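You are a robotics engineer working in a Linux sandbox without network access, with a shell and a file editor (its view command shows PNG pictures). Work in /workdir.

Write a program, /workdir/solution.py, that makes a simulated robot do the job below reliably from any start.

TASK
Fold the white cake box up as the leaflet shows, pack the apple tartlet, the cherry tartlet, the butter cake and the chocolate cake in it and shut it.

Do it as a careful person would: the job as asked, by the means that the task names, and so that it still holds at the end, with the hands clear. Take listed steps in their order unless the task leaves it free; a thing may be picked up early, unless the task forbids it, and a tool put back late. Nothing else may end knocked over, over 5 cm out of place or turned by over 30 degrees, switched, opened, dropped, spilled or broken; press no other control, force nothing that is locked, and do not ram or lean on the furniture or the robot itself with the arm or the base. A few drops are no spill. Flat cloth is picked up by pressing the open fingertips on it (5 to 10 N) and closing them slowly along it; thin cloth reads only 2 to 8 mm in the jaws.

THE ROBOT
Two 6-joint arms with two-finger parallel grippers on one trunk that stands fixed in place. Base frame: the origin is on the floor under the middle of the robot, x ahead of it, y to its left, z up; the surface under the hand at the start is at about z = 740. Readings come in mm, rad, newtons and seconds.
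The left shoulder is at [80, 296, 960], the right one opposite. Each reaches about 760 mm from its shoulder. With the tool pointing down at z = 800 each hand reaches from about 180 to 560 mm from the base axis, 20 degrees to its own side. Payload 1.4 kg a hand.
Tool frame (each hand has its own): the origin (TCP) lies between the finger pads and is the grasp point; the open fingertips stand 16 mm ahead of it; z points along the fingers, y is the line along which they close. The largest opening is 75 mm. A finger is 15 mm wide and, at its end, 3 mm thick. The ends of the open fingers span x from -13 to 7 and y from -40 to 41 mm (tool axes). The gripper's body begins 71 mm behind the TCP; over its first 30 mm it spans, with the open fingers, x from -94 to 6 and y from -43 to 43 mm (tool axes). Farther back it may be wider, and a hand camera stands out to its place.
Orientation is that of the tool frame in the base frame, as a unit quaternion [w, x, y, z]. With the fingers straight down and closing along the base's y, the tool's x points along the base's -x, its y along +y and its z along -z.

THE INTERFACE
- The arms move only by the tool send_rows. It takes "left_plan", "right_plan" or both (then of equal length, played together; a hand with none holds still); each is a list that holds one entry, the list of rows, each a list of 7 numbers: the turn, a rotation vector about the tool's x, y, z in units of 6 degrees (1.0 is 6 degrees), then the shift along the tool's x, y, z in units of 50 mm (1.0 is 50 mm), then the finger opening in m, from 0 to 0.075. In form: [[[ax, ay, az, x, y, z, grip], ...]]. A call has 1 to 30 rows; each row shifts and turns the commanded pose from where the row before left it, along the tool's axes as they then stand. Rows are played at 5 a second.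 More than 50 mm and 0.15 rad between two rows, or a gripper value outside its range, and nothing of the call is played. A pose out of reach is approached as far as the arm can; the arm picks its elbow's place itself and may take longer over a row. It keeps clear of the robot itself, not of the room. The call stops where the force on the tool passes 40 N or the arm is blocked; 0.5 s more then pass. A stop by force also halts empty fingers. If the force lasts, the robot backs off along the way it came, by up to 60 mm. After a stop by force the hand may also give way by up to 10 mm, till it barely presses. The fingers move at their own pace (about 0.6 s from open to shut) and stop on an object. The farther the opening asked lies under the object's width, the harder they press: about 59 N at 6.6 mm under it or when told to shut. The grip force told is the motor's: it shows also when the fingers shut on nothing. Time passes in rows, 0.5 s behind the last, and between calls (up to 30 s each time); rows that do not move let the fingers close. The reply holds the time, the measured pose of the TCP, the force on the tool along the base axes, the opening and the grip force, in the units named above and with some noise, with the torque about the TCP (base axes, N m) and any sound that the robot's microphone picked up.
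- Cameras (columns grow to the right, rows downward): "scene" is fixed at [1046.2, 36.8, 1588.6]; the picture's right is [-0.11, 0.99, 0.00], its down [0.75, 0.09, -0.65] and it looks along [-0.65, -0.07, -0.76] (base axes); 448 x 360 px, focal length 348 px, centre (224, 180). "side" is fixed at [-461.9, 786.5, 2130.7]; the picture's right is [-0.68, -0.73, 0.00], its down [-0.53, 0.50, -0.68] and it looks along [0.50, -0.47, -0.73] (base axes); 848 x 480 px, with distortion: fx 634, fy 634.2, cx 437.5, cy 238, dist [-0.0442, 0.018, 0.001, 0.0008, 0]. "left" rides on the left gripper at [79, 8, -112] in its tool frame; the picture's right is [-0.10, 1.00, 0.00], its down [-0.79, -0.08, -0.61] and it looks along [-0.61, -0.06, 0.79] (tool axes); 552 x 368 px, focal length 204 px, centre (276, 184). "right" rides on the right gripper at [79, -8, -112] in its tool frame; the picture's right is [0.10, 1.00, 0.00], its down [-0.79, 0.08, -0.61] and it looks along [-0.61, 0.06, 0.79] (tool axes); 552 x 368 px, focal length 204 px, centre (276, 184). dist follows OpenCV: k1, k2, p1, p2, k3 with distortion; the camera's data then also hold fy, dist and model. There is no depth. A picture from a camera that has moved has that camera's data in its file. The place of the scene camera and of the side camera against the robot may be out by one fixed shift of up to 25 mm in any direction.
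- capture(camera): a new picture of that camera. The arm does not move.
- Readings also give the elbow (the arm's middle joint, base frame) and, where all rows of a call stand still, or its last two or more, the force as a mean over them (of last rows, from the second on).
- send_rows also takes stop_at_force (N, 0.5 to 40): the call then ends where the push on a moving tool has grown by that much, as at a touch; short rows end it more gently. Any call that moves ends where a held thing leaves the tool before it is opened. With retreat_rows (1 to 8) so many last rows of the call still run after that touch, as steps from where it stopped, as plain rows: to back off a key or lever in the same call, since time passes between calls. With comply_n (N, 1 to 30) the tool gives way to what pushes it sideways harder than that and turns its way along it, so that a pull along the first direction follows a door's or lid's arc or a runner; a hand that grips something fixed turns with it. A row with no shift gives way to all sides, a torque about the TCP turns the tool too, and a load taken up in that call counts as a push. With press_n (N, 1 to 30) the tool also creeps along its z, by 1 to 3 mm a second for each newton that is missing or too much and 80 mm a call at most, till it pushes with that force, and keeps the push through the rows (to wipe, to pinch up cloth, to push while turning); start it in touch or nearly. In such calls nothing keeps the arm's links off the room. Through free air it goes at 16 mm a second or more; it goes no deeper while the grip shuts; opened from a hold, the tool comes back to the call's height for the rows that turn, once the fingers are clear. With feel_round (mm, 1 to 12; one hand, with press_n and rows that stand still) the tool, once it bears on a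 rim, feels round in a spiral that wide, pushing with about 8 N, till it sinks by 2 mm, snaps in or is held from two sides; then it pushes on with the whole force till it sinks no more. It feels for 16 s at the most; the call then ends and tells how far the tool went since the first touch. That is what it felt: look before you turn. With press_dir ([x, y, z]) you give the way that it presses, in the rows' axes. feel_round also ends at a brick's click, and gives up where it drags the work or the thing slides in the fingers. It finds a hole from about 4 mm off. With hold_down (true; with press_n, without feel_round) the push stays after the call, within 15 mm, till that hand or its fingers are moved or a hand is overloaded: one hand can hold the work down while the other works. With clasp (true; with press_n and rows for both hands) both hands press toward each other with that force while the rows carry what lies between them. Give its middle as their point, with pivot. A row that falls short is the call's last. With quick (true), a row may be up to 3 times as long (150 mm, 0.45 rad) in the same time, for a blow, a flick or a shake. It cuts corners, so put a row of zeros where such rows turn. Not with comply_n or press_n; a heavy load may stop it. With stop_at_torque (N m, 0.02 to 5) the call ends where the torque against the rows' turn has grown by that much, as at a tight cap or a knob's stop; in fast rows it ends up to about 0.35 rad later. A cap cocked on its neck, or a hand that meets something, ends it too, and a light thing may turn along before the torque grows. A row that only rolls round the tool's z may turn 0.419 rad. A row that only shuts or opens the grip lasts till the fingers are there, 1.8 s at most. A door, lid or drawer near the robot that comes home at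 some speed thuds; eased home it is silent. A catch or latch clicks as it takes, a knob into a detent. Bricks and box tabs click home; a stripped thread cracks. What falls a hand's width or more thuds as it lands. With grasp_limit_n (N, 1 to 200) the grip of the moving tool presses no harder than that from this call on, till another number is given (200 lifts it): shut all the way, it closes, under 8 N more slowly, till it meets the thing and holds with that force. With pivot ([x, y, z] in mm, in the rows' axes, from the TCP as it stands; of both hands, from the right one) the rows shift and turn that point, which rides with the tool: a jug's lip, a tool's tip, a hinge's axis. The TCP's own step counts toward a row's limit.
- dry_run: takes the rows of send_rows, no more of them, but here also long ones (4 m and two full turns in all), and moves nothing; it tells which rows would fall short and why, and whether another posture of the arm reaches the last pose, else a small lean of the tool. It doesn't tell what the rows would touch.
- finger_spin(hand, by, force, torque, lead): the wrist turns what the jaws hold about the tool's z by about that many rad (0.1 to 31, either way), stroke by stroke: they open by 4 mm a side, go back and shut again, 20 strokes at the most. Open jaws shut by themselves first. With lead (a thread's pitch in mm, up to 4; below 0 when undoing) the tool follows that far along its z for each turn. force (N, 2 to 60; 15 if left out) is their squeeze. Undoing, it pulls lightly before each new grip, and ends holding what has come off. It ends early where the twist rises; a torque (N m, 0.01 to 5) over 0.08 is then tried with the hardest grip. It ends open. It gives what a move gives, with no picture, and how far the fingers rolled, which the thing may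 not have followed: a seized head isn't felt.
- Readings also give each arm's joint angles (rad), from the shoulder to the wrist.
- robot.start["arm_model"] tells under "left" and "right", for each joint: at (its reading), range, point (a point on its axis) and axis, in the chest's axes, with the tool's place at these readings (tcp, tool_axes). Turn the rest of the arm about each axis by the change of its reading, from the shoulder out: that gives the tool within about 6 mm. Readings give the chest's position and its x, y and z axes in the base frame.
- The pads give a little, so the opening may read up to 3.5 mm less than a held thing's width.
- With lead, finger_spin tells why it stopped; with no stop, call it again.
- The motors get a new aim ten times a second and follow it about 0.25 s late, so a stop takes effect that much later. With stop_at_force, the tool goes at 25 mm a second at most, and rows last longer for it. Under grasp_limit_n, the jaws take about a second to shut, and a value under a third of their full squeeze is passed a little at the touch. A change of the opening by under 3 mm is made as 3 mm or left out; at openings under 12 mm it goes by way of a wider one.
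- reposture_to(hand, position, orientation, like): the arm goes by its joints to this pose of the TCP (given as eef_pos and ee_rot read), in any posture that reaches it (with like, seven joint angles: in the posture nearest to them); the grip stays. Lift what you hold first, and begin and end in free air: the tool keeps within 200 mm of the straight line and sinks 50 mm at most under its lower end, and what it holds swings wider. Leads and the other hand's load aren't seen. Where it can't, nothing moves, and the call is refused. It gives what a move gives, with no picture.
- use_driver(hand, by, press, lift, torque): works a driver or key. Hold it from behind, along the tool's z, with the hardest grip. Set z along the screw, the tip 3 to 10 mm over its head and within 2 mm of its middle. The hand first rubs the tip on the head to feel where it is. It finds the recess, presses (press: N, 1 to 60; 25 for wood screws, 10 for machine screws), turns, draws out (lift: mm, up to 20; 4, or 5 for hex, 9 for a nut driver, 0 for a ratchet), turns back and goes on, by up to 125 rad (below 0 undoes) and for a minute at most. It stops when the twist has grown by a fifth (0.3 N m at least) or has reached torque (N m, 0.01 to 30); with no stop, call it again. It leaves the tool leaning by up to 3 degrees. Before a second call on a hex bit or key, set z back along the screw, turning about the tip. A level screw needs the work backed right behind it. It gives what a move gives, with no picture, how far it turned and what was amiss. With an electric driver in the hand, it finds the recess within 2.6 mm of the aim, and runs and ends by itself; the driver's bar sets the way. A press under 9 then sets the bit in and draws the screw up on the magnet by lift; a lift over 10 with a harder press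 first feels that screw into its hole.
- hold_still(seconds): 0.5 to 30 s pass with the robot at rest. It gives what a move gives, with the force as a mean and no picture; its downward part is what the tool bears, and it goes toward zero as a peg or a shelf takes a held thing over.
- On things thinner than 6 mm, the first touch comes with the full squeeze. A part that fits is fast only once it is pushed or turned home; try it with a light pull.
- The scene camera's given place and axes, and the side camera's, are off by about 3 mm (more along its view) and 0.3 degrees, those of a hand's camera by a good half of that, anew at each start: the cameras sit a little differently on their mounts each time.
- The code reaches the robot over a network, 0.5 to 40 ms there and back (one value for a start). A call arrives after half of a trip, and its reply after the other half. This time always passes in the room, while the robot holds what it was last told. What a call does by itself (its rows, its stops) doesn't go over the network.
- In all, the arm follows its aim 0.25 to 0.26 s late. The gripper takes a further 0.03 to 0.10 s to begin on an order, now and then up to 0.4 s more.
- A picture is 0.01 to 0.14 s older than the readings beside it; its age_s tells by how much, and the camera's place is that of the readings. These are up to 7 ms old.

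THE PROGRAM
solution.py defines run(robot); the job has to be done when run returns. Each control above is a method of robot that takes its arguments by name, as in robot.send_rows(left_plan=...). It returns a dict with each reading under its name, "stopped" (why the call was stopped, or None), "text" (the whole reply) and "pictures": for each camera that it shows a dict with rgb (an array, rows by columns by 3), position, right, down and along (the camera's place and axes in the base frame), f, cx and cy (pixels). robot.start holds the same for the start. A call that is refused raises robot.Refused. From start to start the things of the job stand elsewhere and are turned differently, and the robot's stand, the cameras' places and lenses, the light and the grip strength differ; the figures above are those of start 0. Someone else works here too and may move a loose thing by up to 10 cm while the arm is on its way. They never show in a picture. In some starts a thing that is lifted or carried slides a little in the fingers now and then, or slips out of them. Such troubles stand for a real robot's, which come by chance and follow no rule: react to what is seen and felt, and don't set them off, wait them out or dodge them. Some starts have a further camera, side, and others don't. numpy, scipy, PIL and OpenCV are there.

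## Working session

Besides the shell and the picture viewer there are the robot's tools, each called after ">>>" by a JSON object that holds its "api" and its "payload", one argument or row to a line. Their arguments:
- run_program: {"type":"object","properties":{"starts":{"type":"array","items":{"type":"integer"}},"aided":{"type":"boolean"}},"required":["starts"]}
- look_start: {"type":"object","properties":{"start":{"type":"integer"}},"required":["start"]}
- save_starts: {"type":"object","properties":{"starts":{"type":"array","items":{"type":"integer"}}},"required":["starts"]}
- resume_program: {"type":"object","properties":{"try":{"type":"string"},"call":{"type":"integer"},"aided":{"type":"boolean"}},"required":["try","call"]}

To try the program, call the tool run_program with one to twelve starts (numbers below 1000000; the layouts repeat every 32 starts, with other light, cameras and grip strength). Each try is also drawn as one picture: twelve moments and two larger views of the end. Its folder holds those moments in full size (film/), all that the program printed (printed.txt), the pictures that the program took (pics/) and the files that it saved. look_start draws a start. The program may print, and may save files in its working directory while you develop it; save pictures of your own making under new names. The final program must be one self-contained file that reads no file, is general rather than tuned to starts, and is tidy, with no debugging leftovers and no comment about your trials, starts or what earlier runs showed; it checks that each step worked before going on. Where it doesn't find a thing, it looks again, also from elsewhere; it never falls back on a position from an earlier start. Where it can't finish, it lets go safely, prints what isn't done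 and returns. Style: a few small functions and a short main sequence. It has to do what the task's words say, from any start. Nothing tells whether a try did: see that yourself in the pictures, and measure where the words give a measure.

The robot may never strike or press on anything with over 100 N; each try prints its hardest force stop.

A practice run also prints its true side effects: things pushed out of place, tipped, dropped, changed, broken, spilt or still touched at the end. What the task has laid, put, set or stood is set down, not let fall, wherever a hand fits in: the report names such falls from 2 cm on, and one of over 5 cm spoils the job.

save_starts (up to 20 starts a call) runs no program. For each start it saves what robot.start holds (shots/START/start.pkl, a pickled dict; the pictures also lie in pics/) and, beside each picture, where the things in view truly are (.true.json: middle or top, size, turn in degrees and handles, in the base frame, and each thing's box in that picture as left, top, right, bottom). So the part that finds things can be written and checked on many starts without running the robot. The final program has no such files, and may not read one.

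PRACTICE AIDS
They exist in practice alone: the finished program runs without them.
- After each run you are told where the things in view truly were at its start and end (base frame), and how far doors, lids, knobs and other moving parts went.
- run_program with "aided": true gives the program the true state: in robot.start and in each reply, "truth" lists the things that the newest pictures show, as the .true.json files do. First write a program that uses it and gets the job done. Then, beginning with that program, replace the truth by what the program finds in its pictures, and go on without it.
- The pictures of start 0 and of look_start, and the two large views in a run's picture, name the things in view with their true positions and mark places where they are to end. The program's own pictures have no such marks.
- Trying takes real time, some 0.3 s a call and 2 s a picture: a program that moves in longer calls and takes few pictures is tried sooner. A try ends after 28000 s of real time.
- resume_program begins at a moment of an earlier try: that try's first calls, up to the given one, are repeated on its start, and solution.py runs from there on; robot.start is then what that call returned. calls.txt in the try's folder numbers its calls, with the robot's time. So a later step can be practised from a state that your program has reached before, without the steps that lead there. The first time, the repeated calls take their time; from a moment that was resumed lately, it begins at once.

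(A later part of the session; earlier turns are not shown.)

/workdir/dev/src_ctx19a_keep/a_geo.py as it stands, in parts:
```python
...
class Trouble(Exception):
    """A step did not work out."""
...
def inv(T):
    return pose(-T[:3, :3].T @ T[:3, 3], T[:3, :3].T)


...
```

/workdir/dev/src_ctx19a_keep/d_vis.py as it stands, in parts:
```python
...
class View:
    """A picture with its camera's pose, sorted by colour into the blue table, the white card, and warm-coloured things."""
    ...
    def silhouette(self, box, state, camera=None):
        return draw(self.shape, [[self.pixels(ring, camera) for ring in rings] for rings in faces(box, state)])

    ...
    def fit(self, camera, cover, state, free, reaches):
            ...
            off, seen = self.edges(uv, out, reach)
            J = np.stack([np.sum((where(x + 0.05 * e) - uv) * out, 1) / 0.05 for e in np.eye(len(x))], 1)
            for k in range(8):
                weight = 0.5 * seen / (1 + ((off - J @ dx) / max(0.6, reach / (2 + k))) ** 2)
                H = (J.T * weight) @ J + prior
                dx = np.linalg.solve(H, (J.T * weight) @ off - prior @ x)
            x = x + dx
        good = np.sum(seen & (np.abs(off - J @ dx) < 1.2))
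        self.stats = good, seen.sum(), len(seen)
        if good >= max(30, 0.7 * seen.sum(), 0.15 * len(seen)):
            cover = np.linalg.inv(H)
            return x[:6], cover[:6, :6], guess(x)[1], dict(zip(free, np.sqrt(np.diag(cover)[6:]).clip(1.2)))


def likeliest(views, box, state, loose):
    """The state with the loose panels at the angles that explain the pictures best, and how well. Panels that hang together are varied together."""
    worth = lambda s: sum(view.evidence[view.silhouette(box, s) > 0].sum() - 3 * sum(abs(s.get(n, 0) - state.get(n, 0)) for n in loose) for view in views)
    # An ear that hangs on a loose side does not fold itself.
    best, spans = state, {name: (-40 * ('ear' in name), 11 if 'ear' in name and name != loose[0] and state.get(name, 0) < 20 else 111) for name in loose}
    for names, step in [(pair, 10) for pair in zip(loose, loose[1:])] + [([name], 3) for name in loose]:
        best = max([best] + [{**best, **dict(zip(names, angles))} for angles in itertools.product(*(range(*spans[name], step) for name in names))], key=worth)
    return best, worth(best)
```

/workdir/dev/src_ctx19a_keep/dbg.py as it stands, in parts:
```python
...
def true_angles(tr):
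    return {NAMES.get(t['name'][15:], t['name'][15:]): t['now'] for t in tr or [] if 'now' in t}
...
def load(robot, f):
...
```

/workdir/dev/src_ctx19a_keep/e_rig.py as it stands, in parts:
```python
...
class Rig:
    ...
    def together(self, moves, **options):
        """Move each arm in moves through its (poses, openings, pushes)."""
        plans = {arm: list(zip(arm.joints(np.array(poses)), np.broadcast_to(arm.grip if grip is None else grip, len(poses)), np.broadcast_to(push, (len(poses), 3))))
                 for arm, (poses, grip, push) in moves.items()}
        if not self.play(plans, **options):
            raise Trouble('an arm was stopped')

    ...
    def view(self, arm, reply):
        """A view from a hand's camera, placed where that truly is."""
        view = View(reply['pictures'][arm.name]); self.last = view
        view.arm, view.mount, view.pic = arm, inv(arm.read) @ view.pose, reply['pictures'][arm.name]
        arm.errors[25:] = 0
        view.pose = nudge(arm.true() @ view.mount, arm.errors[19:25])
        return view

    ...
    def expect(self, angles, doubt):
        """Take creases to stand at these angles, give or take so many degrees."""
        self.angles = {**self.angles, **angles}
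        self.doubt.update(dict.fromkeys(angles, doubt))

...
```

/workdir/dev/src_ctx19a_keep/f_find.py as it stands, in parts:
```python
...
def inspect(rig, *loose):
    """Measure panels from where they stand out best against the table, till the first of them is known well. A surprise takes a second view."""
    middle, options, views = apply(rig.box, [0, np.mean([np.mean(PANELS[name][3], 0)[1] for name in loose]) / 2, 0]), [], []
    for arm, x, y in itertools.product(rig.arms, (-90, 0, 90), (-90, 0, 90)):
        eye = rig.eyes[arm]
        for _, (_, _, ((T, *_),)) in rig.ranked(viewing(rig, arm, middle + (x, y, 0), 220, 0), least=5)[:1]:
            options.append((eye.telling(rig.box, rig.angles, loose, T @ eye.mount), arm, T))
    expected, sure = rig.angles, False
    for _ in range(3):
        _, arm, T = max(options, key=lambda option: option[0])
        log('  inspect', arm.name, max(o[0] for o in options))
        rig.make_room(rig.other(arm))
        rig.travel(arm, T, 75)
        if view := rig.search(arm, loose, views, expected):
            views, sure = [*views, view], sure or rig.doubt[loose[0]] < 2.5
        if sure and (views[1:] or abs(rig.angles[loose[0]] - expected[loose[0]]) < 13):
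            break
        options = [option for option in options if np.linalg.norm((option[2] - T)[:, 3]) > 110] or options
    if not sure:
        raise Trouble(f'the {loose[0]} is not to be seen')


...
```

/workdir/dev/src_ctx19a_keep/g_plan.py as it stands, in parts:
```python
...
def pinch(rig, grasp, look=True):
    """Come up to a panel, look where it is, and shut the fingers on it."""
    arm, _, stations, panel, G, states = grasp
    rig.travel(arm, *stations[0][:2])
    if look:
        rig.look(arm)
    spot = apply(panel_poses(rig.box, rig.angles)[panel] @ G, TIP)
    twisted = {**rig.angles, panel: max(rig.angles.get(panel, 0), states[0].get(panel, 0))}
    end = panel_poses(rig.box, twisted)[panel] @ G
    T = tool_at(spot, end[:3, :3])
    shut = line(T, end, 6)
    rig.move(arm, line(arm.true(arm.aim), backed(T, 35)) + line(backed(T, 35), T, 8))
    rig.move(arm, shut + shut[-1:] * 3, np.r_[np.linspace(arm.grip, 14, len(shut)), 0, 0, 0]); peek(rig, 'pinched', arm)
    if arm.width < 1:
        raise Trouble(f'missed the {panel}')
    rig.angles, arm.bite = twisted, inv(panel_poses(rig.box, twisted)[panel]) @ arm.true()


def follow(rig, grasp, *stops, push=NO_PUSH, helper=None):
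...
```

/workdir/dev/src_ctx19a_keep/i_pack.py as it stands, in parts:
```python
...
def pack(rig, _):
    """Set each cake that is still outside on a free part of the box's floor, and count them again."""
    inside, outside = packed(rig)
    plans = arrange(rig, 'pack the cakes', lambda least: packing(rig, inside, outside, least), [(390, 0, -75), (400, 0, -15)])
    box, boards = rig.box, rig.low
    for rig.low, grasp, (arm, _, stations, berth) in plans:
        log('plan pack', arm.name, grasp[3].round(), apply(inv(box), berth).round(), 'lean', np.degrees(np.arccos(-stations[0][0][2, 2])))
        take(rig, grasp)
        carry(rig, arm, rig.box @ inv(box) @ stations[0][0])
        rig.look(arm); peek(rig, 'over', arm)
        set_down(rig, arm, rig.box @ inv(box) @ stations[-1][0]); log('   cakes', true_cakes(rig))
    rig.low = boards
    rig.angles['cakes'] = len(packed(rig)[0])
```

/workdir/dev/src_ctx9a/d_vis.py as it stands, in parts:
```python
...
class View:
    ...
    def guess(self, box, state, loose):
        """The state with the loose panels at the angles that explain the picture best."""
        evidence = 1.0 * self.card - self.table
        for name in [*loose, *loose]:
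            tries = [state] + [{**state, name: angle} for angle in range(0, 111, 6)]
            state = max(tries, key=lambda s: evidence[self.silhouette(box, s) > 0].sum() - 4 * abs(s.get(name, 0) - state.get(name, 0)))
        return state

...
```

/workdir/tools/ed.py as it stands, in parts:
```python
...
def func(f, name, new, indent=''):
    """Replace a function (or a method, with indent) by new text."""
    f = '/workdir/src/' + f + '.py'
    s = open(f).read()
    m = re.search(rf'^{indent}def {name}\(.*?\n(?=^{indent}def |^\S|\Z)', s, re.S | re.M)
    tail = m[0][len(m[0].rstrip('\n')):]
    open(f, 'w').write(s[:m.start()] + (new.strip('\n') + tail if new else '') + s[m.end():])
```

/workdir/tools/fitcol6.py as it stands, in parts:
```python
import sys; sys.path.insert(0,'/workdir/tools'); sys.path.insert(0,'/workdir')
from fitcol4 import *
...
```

```bash
cd /workdir && cp -r src dev/src_ctx21a && grep -n "STEP\|TROUBLE\|look\|SAVED\|inspect\|pinched" runs/079_start2116/log.txt | sed -n 40,130p | cut -c1-220; cat tools/likeval.py
```

```text
74:STEP tuck right front ear 312.3
75:SAVED 136 at call 136
77:  look140 139 178 269 [ 1.8  0.9  1.6  0.1  0.2 -0.1] lbe:8~1/-39 
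78: 143 pinched off [-1.1  2.8  0.1] [ 0.1 -0.2 -0.2] F [0.3 1.1 0. ] w 2.1 50.3 oF [-0.2 -0.9  0.2] | [469.  67. 742.  94.   0.] lbe=-38.6 ls=92.8 rbe=-6.7 rfe=60.1 rs=88.5
79:  look146 122 131 280 [-3.6 -2.3 -2.8 -0.   0.7 -0.4] lbe:8~1/-39 
82:  look150 94 108 313 [ 0.7  1.9  1.2  0.2 -0.4  0.9] rs:89~1/84 lbe:8~1/-39 
83: 153 pinched off [-3.3 -0.3 -1.6] [ 0.1  0.7 -0.3] F [-0.3 -0.7  1.3] w 2.2 50.0 oF [1.  0.3 0. ] | [365. -33. 742.  30.   0.] lbe=-38.5 lfe=-38.5 ls=92.5 rfe=60.0 rs=84.5
84:  look156 129 141 320 [-5.1 -0.7  0.7 -0.1  0.2 -0.2] rs:89~1/84 lbe:8~1/-38 
87:  look160 122 127 175 [-1.3 -1.  -1.6 -0.1  0.1  0. ] lbe:8~1/-38 
88:  look164 127 139 205 [ 1.4 -0.8  1.  -0.  -0.   0. ] rs:88~1/84 lbe:8~1/-38 
89: 167 pinched off [-3.3 -0.9 -0.1] [ 0.1  0.6 -0.9] F [-1.8 -2.1  1.4] w 2.3 50.4 oF [-0.6 -0.9 15.3] | [346. -26. 742. -11.   0.] lbe=-38.5 rfe=72.7 rs=84.9
92:  look176 122 131 170 [ 0.1 -1.3  1.4  0.   0.1  0. ] lbe:8~1/-38 
93:STEP tuck right back ear 396.7
94:SAVED 176 at call 176
97:  look180 180 213 327 [ 1.7 -1.3 -2.   0.1  0.2 -0.1] lbe:8~1/-38 
98:  look185 125 145 292 [ 1.   0.5 -0.1  0.1  0.1 -0. ]  
99: 188 pinched off [-0.3  3.5 -3.5] [-0.2  0.5  0.3] F [1.3 0.7 0.3] w 2.2 50.7 oF [-0.5 -0.1 12.7] | [346. -26. 742. -11.   0.] lfe=-38.5 rbe=3.3 rs=86.1
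102:  look198 145 154 166 [-0.1  2.3  3.6  0.  -0.4  0.7] rs:89~1/85 lbe:8~1/-38 
103:STEP tuck left front ear 444.9
104:SAVED 198 at call 198
106:  look201 116 144 260 [ 2.6 -0.6 -0.9  0.1 -0.2  0. ] rs:89~1/85 
107: 204 pinched off [ 0.2 -0.3  0.4] [-0.   0.3 -0.7] F [-0.7 -0.5  1.7] w 2.1 50.2 oF [1.9 0.7 1.2] | [345. -24. 742. -11.   0.] lfe=-38.5 ls=91.7 rbe=91.0 rfe=91.2 rs=88.3
108:  look207 101 115 262 [ 0.3 -0.  -0.6  0.1  0.5  0. ]  
111:  look211 109 121 134 [-0.9  0.5 -0.6 -0.   0.1 -0.3] rs:89~1/85 lbe:8~1/-38 
112:  look215 92 94 207 [ 1.8 -0.4  0.5  0.   0.1 -0.1]  
113: 218 pinched off [-2.3 -1.4  0.4] [-0.5  0.7 -0.4] F [-1.4 -0.9 -0.2] w 2.1 50.1 oF [-0.7  1.1 14.8] | [342. -26. 742.  -2.   0.] lfe=12.5 ls=94.3 rbe=90.9
116:  look227 126 148 276 [ 2.9 -0.7  1.   0.  -0.1 -0.2]  
117:STEP tuck left back ear 509.0
118:SAVED 227 at call 227
120:  look230 148 160 170 [ 1.1 -0.5 -0.9  0.1 -0.1 -0.1] rs:90~1/85 
122:  look235 111 113 253 [-1.1 -1.   0.7 -0.3  0.1  0. ] lbe:8~1/-38 
123: 238 pinched off [-1.  -0.3  1. ] [0.2 0.5 0.2] F [-1.8  0.7  0.7] w 0.0 39.3 oF [-0.3 -0.2 15.1] | [346. -28. 742.  -1.   0.] lbe=-38.5 ls=91.9 rfe=91.2
124:TROUBLE missed the left back ear
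127:  look248 195 203 275 [ 0.6 -0.3 -0.1  0.  -0.1 -0.1] rs:89~1/85 lbe:11~6/-38 
128:  look250 133 149 165 [ 1.5  0.6  0.7 -0.  -0.1 -0. ] lbe:11~6/0 
129:  look255 150 159 203 [ 0.3  1.6  3.4  0.1 -0.2  0.3] lbe:11~8/-38 
130:  look257 149 157 173 [-2.1  0.1 -0.3  0.   0.  -0. ] lbe:11~8/0 
132:STEP tuck left back ear 579.0
133:SAVED 259 at call 259
135:  look261 126 138 154 [ 2.7  0.   0.4 -0.  -0.1 -0.1] lbe:11~8/0 
136:  look265 103 103 229 [ 1.   0.4 -0.1 -0.1  0.1 -0.2] lbe:11~8/-38 
137: 268 pinched off [-1.8 -0.1  1.2] [0.3 0.2 0.2] F [-1.4 -0.   0.2] w 0.0 38.3 oF [ 0.1 -0.4 13.2] | [346. -28. 742.  -1.   0.] lbe=-38.5 ls=91.9 rbe=90.9 rfe=91.2
138:TROUBLE missed the left back ear
139:  look276 203 216 289 [ 1.5  0.8  1.1 -0.   0.2 -0.3] rs:89~1/85 lbe:12~5/-38 
140:  look278 78 90 98 [-0.2  0.4  0.2 -0.   0.1 -0. ] lbe:12~5/0 
141:  look283 209 225 286 [ 1.8  1.9  4.   0.2 -0.2  0.2] lbe:12~8/-38 
142:  look285 96 99 104 [ 0.1 -0.2 -0.1  0.  -0.1  0.1] lbe:12~8/-38 
144:STEP tuck left back ear 644.5
145:SAVED 287 at call 287
147:  look289 115 122 129 [ 1.5  0.5  0.4  0.1 -0.  -0.2] lbe:12~8/0 
148:  look293 117 117 215 [ 0.8 -0.9 -1.5 -0.2  0.2 -0.3] lbe:12~8/-38 
149: 296 pinched off [-2.4  0.6  1.4] [-0.   0.2 -0.2] F [-0.8  0.7  0.8] w 0.0 38.7 oF [-1.2 -0.4 15.1] | [346. -29. 742.  -1.   0.] lbe=-38.5 lfe=91.5 ls=91.9 rfe=91.1
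150:TROUBLE missed the left back ear
151:  look304 187 191 311 [ 1.8  0.4  1.8  0.   0.1 -0.1] lfe:92~8/92 lbe:12~8/-38 
152:  look306 77 90 98 [-0.  -0.7 -1.   0.1  0.   0. ] lfe:92~8/92 lbe:12~8/0 
153:  look311 147 156 200 [-0.1  0.8  1.9  0.1 -0.4  0.4] lfe:92~8/92 lbe:12~8/-38 
154:  look313 86 90 92 [ 0.1 -0.4 -0.3  0.  -0.   0. ] lfe:92~8/0 lbe:12~8/0 
156:STEP tuck left back ear 709.0
157:SAVED 315 at call 315
159:  look318 159 170 202 [ 2.5  0.2  2.   0.2  0.  -0.4] lfe:92~8/92 lbe:12~8/0 
160:  look322 115 118 212 [-0.4 -0.9 -0.9 -0.1  0.  -0.1] lfe:92~8/92 lbe:12~8/-38 
161: 325 pinched off [-1.4 -0.   0.6] [ 0.   0.1 -0.2] F [-1.6  0.8 -0.1] w 0.0 38.9 oF [-0.6  1.4 14.1] | [346. -30. 742.  -1.   0.] lbe=-38.5 ls=91.9 rfe=91.1 rs=84.6
162:TROUBLE missed the left back ear
163:  look334 195 199 328 [-1.3  0.4  1.9 -0.   0.4 -0.4] lfe:92~8/92 lbe:9~6/-38 
164:  look336 55 67 72 [ 0.  -0.1 -0.7  0.1  0.1  0. ] lfe:92~8/92 lbe:9~6/0 
165:  look341 140 154 205 [ 0.7  0.8  1.3  0.  -0.4  0.5] lfe:92~8/92 lbe:9~8/-38 
166:  look344 99 102 107 [-0.1  0.   0.1  0.   0.1 -0.1] lfe:92~8/0 lbe:9~8/-38 
168:STEP tuck left back ear 785.5
169:SAVED 346 at call 346
171:  look348 198 211 283 [-0.3  1.4 -0.2  0.2  0.  -0.1] lfe:89~7/92 lbe:10~3/0 
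172:  look352 126 131 266 [ 0.3 -1.  -1.5 -0.2  0.1 -0.2] lfe:89~7/91 lbe:10~3/-38 
173: 355 pinched off [-0.2 -0.3  0.7] [-0.1  0.1 -0.2] F [-1.3  0.4 -0.4] w 0.0 33.8 oF [ 1.8  0.1 14.7] | [345. -31. 742.  -2.   0.] lbe=-38.5 ls=91.9 rbe=90.9 rfe=91.1
174:TROUBLE missed the left back ear
175:  look363 211 225 330 [ 1.2  0.3  1.9 -0.   0.2 -0.2] lfe:89~8/91 lbe:10~8/-38 
176:  look365 72 84 97 [-0.4 -0.1 -0.4  0.  -0.   0.1] lfe:89~8/91 lbe:10~8/0 
177:  look370 161 178 264 [ 1.1  1.   2.   0.1 -0.3  0.3] lfe:88~8/91 lbe:10~8/-38 
178:  look372 81 83 85 [-0.2 -0.5 -0.6  0.  -0.2  0.1] lfe:88~8/0 lbe:10~8/0 
180:STEP tuck left back ear 854.1
181:SAVED 374 at call 374
183:  look376 127 138 151 [ 0.5  0.9  0.1  0.1 -0.  -0.2] lfe:88~8/91 lbe:10~8/0 
184:  look380 130 132 266 [ 0.2 -1.2 -1.5 -0.1  0.2 -0.2] lfe:88~8/91 lbe:10~8/-38 
185: 383 pinched off [-0.8 -1.4  2.1] [-0.3  0.   0.2] F [-0.4  1.3  0.4] w 0.0 34.7 oF [ 0.3 -1.5 15.6] | [345. -31. 742.  -2.   0.] lbe=-38.5 ls=91.9 rbe=90.9 rfe=91.1
186:TROUBLE missed the left back ear
187:  look391 192 196 332 [ 0.4 -0.1  1.2 -0.   0.2 -0.3] lfe:88~8/91 lbe:10~8/-38 
188:  look393 79 88 98 [-0.1  0.1 -0.6 -0.   0.1  0.1] lfe:88~8/91 lbe:10~8/0 
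189:  look398 198 210 283 [ 2.   0.9  2.3  0.1 -0.3  0.3] lfe:88~8/91 lbe:10~8/-38 
190:  look400 183 183 214 [-0.8 -0.3 -0.5  0.   0.1  0. ] lfe:88~8/0 lbe:6~3/-38 
192:STEP tuck left back ear 918.9
193:SAVED 402 at call 402
195:  look404 132 139 147 [ 0.9  0.3  0.4  0.1 -0.1 -0.1] lfe:88~8/91 lbe:6~3/0 
196:  look408 116 119 222 [ 0.6 -0.3 -0.6 -0.1  0.1 -0.2] rs:89~1/85 lfe:88~8/91 lbe:5~2/-38 
import os; os.environ['OMP_NUM_THREADS'] = os.environ['OPENBLAS_NUM_THREADS'] = '1'
import sys, pickle, glob; sys.path.insert(0,'/workdir'); sys.path.insert(0,'/tmp')
import numpy as np, cv2, solution as S, old_solution as O
cv2.setNumThreads(0)
from multiprocessing import Pool
def one(f):
    d = pickle.load(open(f, 'rb')); ta = S.true_angles(d['truth'])
    loose = [k for k, v in d['free'].items() if v == 8 and k in ta]
    if not loose: return
    out = []
    for M in (O, S):
        v = M.View(d['pic']); v.pose = d['C']
        a, _ = M.likeliest([v], np.eye(4), {**d['angles'], **ta}, loose)
        out.append(max(abs(a[k] - ta[k]) for k in loose))
    return f[14:], loose, out
if __name__ == '__main__':
    fs = [f for r in sys.argv[1:] for f in sorted(glob.glob(f'/workdir/runs/{r}_start*/look*.pkl'))]
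    with Pool(2) as p: rows = [r for r in p.map(one, fs, 20) if r]
    e = np.array([r[2] for r in rows]); print(len(e), 'over 15:', (e > 15).sum(0), 'over 30:', (e > 30).sum(0))
    for r in rows:
        if r[2][1] > 25: print(r[0], [S.short(k) for k in r[1]], np.round(r[2]))
```

```bash
cd /workdir && sed -n 55,74p runs/079_start2116/log.txt | cut -c1-200; cat > /tmp/w.py <<'E'
import sys, pickle; sys.path.insert(0,'/workdir')
import numpy as np, solution as S
for n in sys.argv[2:]:
    d = pickle.load(open(f'runs/{sys.argv[1]}/look{n}.pkl','rb')); ta = S.true_angles(d['truth'])
    v = S.View(d['pic']); v.pose = d['C']
    for ear in ('left back ear', 'left front ear'):
        w = np.array([v.evidence[v.silhouette(np.eye(4), {**d['angles'], ear: a}) > 0].sum() for a in range(-50, 21, 10)])
        print(n, ear, round(d['angles'].get(ear, 0)), w - w.max())
E
python3 /tmp/w.py 079_start2116 $(ls runs/079_start2116 | grep look | sed 's/look//; s/.pkl//' | awk '$1>115 && $1<137 || $1>245 && $1<290')
```

```text
   at 56.0 force 4.3 deep 1.5 lag -0.4
   at 88.0 force 4.3 deep 0.2 lag -0.7
   at 112.0 force 4.3 deep 0.3 lag -0.8
   at 132.0 force 3.8 deep -0.3 lag 0.1
   at 156.0 force 6.4 deep 0.1 lag 2.0
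 107 bent 7.6 off [-3.5  1.1  6.4] [-0.1  1.6 -0.4] F [-6.8  5.  14.7] w 45.2 0.0 oF [ 1.2  1.3 26.9] | [470.  69. 741.  94.   0.] lbe=-29.7 lfe=-29.7 ls=147.8 rbe=-6.7 rfe=-6.7 rs=84.2
 112 set off [-0.4  0.3 -2.3] [ 0.4  0.  -0.1] F [-0.2  0.  -0.7] w 45.2 0.0 oF [ 1.   1.1 -1.3] | [469.  69. 742.  94.   0.] lbe=-38.6 lfe=-38.6 ls=92.9 rbe=-6.7 rfe=-6.7 rs=84.2
  inspect right 29.6
  look117 191 204 262 [-1.5 -0.6 -2.3  0.1  0.3 -0.5] ls:92~1/93 lfe:-38~1/0 lbe:8~1/-39 
STEP tuck right front ear 275.4
SAVED 117 at call 117
plan fold the right front ear ('left', np.float64(26.8)) ('right', np.float64(0.0))
  look119 173 186 345 [ 2.8 -1.8 -0.7 -0.1 -0.   0.2] lbe:8~1/-39 
  look124 120 126 158 [-1.2  0.3 -0.1  0.   0.  -0.1] lbe:8~1/-39 
 127 pinched off [-0.1  1.4  3. ] [-0.2 -0.   0.6] F [0.4 1.7 0.4] w 2.1 49.7 oF [-1.6  0.8 15.6] | [469.  69. 742.  94.   0.] rbe=-6.7 rfe=2.5 rs=85.5
 129 bent off [-0.1 -1.3  3.2] [-0.5 -0.1  0.6] F [ 0.3 -0.4  0.4] w 2.1 49.6 oF [-1.2  0.5 16.3] | [469.  70. 742.  94.   0.] lbe=-38.6 rbe=-6.7 rfe=104.1 rs=86.5
 135 folded off [ 0.2  0.7 -0.5] [ 0.2 -0.5  0. ] F [-1.2 -2.  -1.1] w 34.1 0.0 oF [-0.2 -0.7 -1.1] | [469.  69. 742.  94.   0.] lbe=-38.6 rbe=-6.7 rfe=60.1 rs=84.5
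  look136 92 92 262 [-3.6  0.2  1.2 -0.   0.1 -0.1] lbe:8~1/-39 
TROUBLE only 61.9
STEP tuck right front ear 312.3
117 left back ear -6 [-577.    0.   -4.  -16.  -27.  -34.  -66. -105.]
117 left front ear -37 [-295.    0. -117. -383. -499. -570. -542. -506.]
119 left back ear 8 [0. 0. 0. 0. 0. 0. 0. 0.]
119 left front ear -38 [   0.    0.    0.    0.  -21. -134. -242. -284.]
124 left back ear 8 [0. 0. 0. 0. 0. 0. 0. 0.]
124 left front ear -38 [  -82.     0.  -272.  -625.  -917. -1126. -1180. -1124.]
136 left back ear 8 [-1007.  -994.  -766.  -499.  -253.   -56.     0.   -21.]
136 left front ear -39 [   0.    0.   -9.  -91. -174. -215. -229. -198.]
248 left back ear 8 [-30.   0.   0.   0.   0.   0.   0.   0.]
248 left front ear 92 [-7. -5. -2.  0.  0.  0.  0.  0.]
250 left back ear 11 [0. 0. 0. 0. 0. 0. 0. 0.]
250 left front ear 92 [-200. -210. -217. -225. -211. -153.    0.  -16.]
255 left back ear 11 [0. 0. 0. 0. 0. 0. 0. 0.]
255 left front ear 92 [-679. -547. -385. -253. -113.   -2.    0.    0.]
257 left back ear 11 [   0.    0.    0.    0. -113.  -45.    0.    0.]
257 left front ear 92 [0. 0. 0. 0. 0. 0. 0. 0.]
261 left back ear 11 [0. 0. 0. 0. 0. 0. 0. 0.]
261 left front ear 92 [0. 0. 0. 0. 0. 0. 0. 0.]
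265 left back ear 11 [  0.   0.  -9. -89. -29.   0.   0.   0.]
265 left front ear 92 [0. 0. 0. 0. 0. 0. 0. 0.]
276 left back ear 11 [-38.   0.  -2.  -2.  -5.  -2.   0.   0.]
276 left front ear 92 [-60. -47. -31. -19.  -2.   0.   0.   0.]
278 left back ear 12 [0. 0. 0. 0. 0. 0. 0. 0.]
278 left front ear 92 [0. 0. 0. 0. 0. 0. 0. 0.]
283 left back ear 12 [0. 0. 0. 0. 0. 0. 0. 0.]
283 left front ear 92 [-459. -383. -291. -203.  -88.    0.    0.    0.]
285 left back ear 12 [0. 0. 0. 0. 0. 0. 0. 0.]
285 left front ear 92 [0. 0. 0. 0. 0. 0. 0. 0.]
289 left back ear 12 [0. 0. 0. 0. 0. 0. 0. 0.]
289 left front ear 92 [0. 0. 0. 0. 0. 0. 0. 0.]
```

```bash
cd /workdir && cat tools/lk.py | head -30; python3 tools/lk.py 079_start2116 117 136 248 265
```

```text
"""lk.py run_start n... : the pictures of looks with the expected outline drawn -> view/a.png"""
import sys, pickle; sys.path.insert(0,'/workdir')
import numpy as np, cv2, solution as S
out=[]
for n in sys.argv[2:]:
    d=pickle.load(open(f'/workdir/runs/{sys.argv[1]}/look{int(n):03d}.pkl','rb')); v=S.View(d['pic']); img=np.ascontiguousarray(d['pic']['rgb'])
    for rings in S.faces(np.eye(4), d['angles'])[1::3]:
        cv2.polylines(img,[np.int32(np.clip(v.pixels(r,d['C']),-3e3,3e3)) for r in rings],True,(255,0,0),1)
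    cv2.putText(img,n,(5,20),0,0.7,(255,255,0),2); out.append(img)
    print(n, S.true_box(d['truth']), S.brief(S.true_angles(d['truth'])), '| est', S.brief(d['angles']))
while len(out)%2 and len(out)>1: out.append(0*out[0])
cv2.imwrite('/workdir/view/a.png', np.vstack([np.hstack(out[i:i+2]) for i in range(0,len(out),2)])[...,::-1])
117 [469.  69. 742.  94.   0.] lbe=-38.6 ls=92.9 rbe=-6.7 rfe=-6.7 rs=84.2 | est lbe=-6.0 lfe=-37.0 ls=93.0 rbe=-4.0 rfe=-6.5 rs=83.8
136 [469.  69. 742.  94.   0.] lbe=-38.6 rbe=-6.7 rfe=60.1 rs=84.5 | est lbe=7.9 lfe=-38.7 ls=93.6 rbe=-4.8 rfe=61.9 rs=86.6
248 [346. -28. 742.  -1.   0.] lbe=-38.5 lfe=91.5 ls=91.9 rbe=90.9 rfe=91.2 rs=84.6 | est lbe=7.9 lfe=92.0 ls=90.0 rbe=92.8 rfe=91.7 rs=88.7
265 [346. -28. 742.  -1.   0.] lbe=-38.5 lfe=91.5 ls=91.9 rfe=91.2 | est lbe=11.0 lfe=92.0 ls=90.5 rbe=93.0 rfe=91.6 rs=88.5
```

View /workdir/view/a.png

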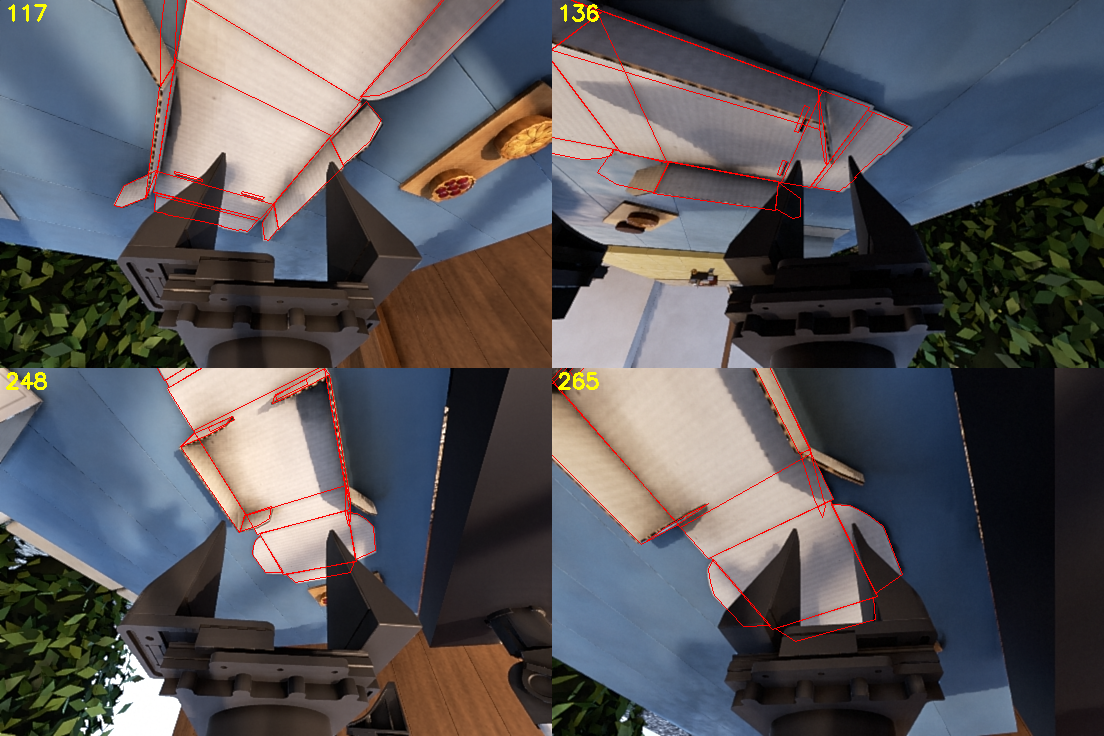

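```bash
cd /workdir && sed -n 100,125p runs/079_start2116/calls.txt | cut -c1-160; cat tools/ed.py tools/R; cat runs/079_start2116/printed.txt | head
```

```text
100 237.3 s send_rows
101 237.3 s capture
102 241.2 s send_rows
103 243.3 s send_rows
104 245.1 s send_rows
105 246.6 s send_rows
106 248.3 s send_rows
107 248.3 s capture
108 254.8 s hold_still
109 258.1 s send_rows
110 258.8 s send_rows
111 259.9 s send_rows
112 259.9 s capture
113 266.7 s send_rows
114 267.8 s send_rows
115 274.5 s send_rows
116 275.4 s send_rows
117 275.4 s capture
118 279.9 s send_rows
119 279.9 s capture
120 283.0 s send_rows
121 283.9 s send_rows
122 290.4 s send_rows
123 291.1 s send_rows
124 291.1 s capture
125 293.0 s send_rows
import re
def sub(f, a, b):
    f = '/workdir/src/' + f + '.py'
    s = open(f).read(); assert s.count(a) == 1, (f, s.count(a), a); open(f, 'w').write(s.replace(a, b))
def func(f, name, new, indent=''):
    """Replace a function (or a method, with indent) by new text."""
    f = '/workdir/src/' + f + '.py'
    s = open(f).read()
    m = re.search(rf'^{indent}def {name}\(.*?\n(?=^{indent}def |^\S|\Z)', s, re.S | re.M)
    tail = m[0][len(m[0].rstrip('\n')):]
    open(f, 'w').write(s[:m.start()] + (new.strip('\n') + tail if new else '') + s[m.end():])
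#!/usr/bin/env python3
"""R NNN: one line or so per start of a run."""
import sys, glob, re, os
n = sys.argv[1] if sys.argv[1:] else sorted(os.listdir('/workdir/runs'))[-1][:3]
for d in sorted(glob.glob(f'/workdir/runs/{n}_*'), key=lambda d: int(d.split('start')[1])):
    L = open(d + '/log.txt').read().splitlines() if os.path.exists(d + '/log.txt') else []
    out, step = [], ''
    for l in L:
        if l.startswith('STEP'): step = ' '.join(l.split()[1:-1])
        if l.startswith('SAVED'): num = l.split()[1]
        if l.startswith('TROUBLE'): out.append(f'[{num if step else ""} {step}: {l[8:]}]')
        if 'DEBUG ERROR' in l: out.append(l[:80])
    pr = open(d + '/printed.txt').read().strip().splitlines() if os.path.exists(d + '/printed.txt') else []
    print(d.split('start')[1], 'steps', sum(l.startswith('STEP') for l in L), 'moves', sum(l.startswith('plan move') for l in L), 'stops', sum(l.startswith('STOP') and 'left the tool' not in l for l in L), 'short', sum(l.startswith('SHORT') for l in L), ' '.join(out)[:600], '|', (pr[0] + ' .. ' + pr[-1] if pr else '')[:150])
Not done: tuck left back ear
Not done: tip forward front
Not done: close front tabs
Not done: pry right wing
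Not done: pry left wing
Not done: bend right wing
Not done: bend left wing
Not done: fold flap flap
Not done: pack cakes
Not done: shut lid
```

```bash
cd /workdir && cat > /tmp/e.py <<'E'
import sys; sys.path.insert(0,'/workdir/tools'); from ed import *
func('d_vis', 'likeliest', '''
def likeliest(views, box, state, loose):
    """The state with the loose panels at the angles that explain the pictures best, and how well.
    Panels that hang together are varied together. The ears of a loose side do not fold themselves, and they stand alike."""
    twins = [name for name in loose[1:] if 'ear' in name and state.get(name, 0) < 20]
    best, spans = state, {name: (-40 * ('ear' in name), 11 if name in twins else 111) for name in loose}

    def worth(guess):
        odd = sum(abs(guess.get(name, 0) - state.get(name, 0)) for name in loose) + 2 * np.ptp([guess.get(name, 0) for name in twins] or 0)
        return sum(view.evidence[view.silhouette(box, guess) > 0].sum() - 3 * odd for view in views)

    for names, step in [(pair, 10) for pair in zip(loose, loose[1:])] + [([name], 3) for name in loose]:
        choices = itertools.product(*(range(*spans[name], step) for name in names))
        best = max([best] + [{**best, **dict(zip(names, angles))} for angles in choices], key=worth)
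    return best, worth(best)
''')
sub('g_plan', """    if arm.width < 1:
        raise Trouble(f'missed the {panel}')""", """    if arm.width < 1:
        # In shade an ear may not show, so the other end of its range is tried next.
        if 'ear' in panel and rig.angles[panel] < 20:
            rig.expect({panel: -35 * (rig.angles[panel] > -15)}, 8)
        raise Trouble(f'missed the {panel}')""")
sub('f_find', "    for _ in range(3):\n        _, arm, T = max(options", "    for _ in range(3 if options else 0):\n        _, arm, T = max(options")
sub('i_pack', "[(390, 0, -75), (400, 0, -15)])\n", "[(390, 0, -75), (400, 0, -15)]) if outside else []\n")
sub('d_vis', "self.stats = good, seen.sum(), len(seen)", "self.stats = good, seen.sum(), len(seen)")
sub('e_rig', """        view.arm, view.mount, view.pic = arm, inv(arm.read) @ view.pose, reply['pictures'][arm.name]
""", """        view.arm, view.mount = arm, inv(arm.read) @ view.pose
        view.pic = reply['pictures'][arm.name]
""")
E
python3 /tmp/e.py; python3 -m black --version; python3 -m yapf --version; python3 -m autopep8 --version; python3 -m pyflakes --version; python3 --version; cat src/[a-k]_*.py | awk '{n=length($0); if(n>200)a++; else if(n>180)b++; else if(n>160)c++; else if (n>140)d++; else if (n>120) e++} END{print a,b,c,d,e}'; cat tools/dry.py | head -70
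```

```text
Python 3.13.15
 5 15 41 100
"""Run solution.run without physics: python3 tools/dry.py [-v] [-see] layouts...   (-see: with drawn pictures and the real vision code)"""
import sys, time, pickle, json, glob, os, io, contextlib
os.environ['OMP_NUM_THREADS'] = os.environ['OPENBLAS_NUM_THREADS'] = '1'
sys.path.insert(0, '/workdir')
import numpy as np, cv2, solution as S
cv2.setNumThreads(0)
from multiprocessing import Pool
CHARTS = pickle.load(open('/workdir/shots/charts.pkl', 'rb'))
V, SEE = '-v' in sys.argv, '-see' in sys.argv
NAMES = 'apple tartlet', 'cherry tartlet', 'butter cake', 'chocolate cake'
class Fake:
    Refused = Exception
    def __init__(self, n):
        self.n, self.start = n, pickle.load(open(f'/workdir/shots/{n}/start.pkl', 'rb'))
        self.start['truth'] = [t for f in glob.glob(f'/workdir/shots/{n}/pics/*.true.json') for t in json.load(open(f))['things']]
        th = {t['name']: t for t in self.start['truth']}; b = th['white cake box']
        self.place = np.array([*b['centre'][:2], b['yaw']]); self.cakes = [np.array(th[k]['centre']) for k in NAMES]
        self.t = 0; self.pics = 0; self.held = None
    def hold_still(self, seconds): self.t += seconds; return {}
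    def hear(self, *a): pass
    def capture(self, camera):
        rig = Fake.rig; self.pics += 1
        arm = {a.name: a for a in rig.arms}.get(camera, rig.arms[0]); p = dict(self.start['pictures'][arm.name])
        mount = S.inv(S.Arm(self.start, arm.name).read) @ S.View(p).pose; C = arm.read @ mount
        p.update(position=C[:3, 3], right=C[:3, 0], down=C[:3, 1], along=C[:3, 2])
        v = S.View(p); v.pose = arm.true() @ mount; img = np.zeros_like(p['rgb']); img[:] = 105, 130, 165
        for b in CHARTS[self.n % 32][2]:
            T = S.inv(np.r_[b[:, :4], [[0, 0, 0, 1]]]); img[S.draw(v.shape, [[v.pixels(S.apply(T, (b[:, 4] - 4) * [[1, 1, -.5], [1, -1, -.5], [-1, -1, -.5], [-1, 1, -.5]]))]]) > 0] = 190, 130, 70
        img[v.silhouette(rig.box if rig.table is not None else S.on_table(*self.place), rig.angles) > 0] = 190
        for c in self.cakes:
            a = np.linspace(0, 6.28, 30); P = np.vstack([c + np.c_[25.5 * np.cos(a), 25.5 * np.sin(a), 0 * a + z] for z in (-9, 9)])
            if S.apply(S.inv(v.pose), P)[:, 2].min() > 30: cv2.fillPoly(img, [cv2.convexHull(np.int32(v.pixels(P) * 8))], (110, 45, 20), shift=3)
        p['rgb'] = img
        return {'pictures': {camera: p}}
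def frames():
    f = sys._getframe()
    while f:
        yield f; f = f.f_back
def play(self, plans, **o):
    r = getattr(self.robot, 'r', self.robot); Fake.rig = self
    for arm, steps in plans.items():
        for q, g, p in steps:
            if arm.slack(q) < -8: raise S.Trouble(f'out of reach {arm.name} {np.degrees(q).round()} ' + '<'.join(f.name for f in __import__('traceback').extract_stack()[::-1][2:6]))
            q = np.clip(q, *arm.range.T); key = Fake.step + ':' + next((f.f_code.co_name for f in frames() if f.f_code.co_name in ('face', 'inspect', 'shift')), ''); Fake.elbow[key] = min(Fake.elbow.get(key, 99), np.degrees(q[2]))
            arm.aim = arm.q = q; arm.beyond = q + arm.give(q, p); arm.grip = g; arm.width = max(g, 8 if sys._getframe(4).f_code.co_name == 'squeeze' else 2.2)
            if o.get('grasp_limit_n', 99) < 9 and g < 45 and not r.held:
                d = [np.linalg.norm(c - arm.true()[:3, 3]) for c in r.cakes]
                if min(d) < 20: r.held = arm, int(np.argmin(d)), S.apply(S.inv(arm.true()), r.cakes[int(np.argmin(d))])
            if r.held and r.held[0] is arm:
                r.cakes[r.held[1]] = S.apply(arm.true(), r.held[2]); arm.width = max(g, 50)
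                if g > 52: r.held = None
        arm.read = arm.chain(arm.q)
    r.t += 0.2 * len(steps) + 0.5; self.reply = {'left_grip_force': 3, 'right_grip_force': 3}; self.clicks += 2 * (o.get('grasp_limit_n') == 12)
    return True
S.Rig.play = play
S.Rig.hear = lambda *a: None
real_chart = S.chart
def chart(rig, views):
    if SEE: real_chart(rig, views)
    r = getattr(rig.robot, 'r', rig.robot); rig.table, tall, rig.low = CHARTS[r.n % 32]
    rig.tall = [b for b in tall if S.room(np.array([[350, 0, 800, 0]]), [b]) < 480 and -b[:, :3].T[0] @ b[:, 3] > 330]
S.chart = chart
real_inspect = S.inspect
def inspect(rig, *loose):
    a = rig.angles[loose[0]]
    rig.angles[loose[0]] = 10 if a == 5 else min(a, 96)
    if 'ear' in loose[-1]: rig.angles.update(dict.fromkeys(loose[1:], EAR))
    real_inspect(rig, *loose)
S.inspect = inspect
EAR = float(os.environ.get('EAR', -2))
python3.13: No module named black
python3.13: No module named yapf
python3.13: No module named autopep8
python3.13: No module named pyflakes
```

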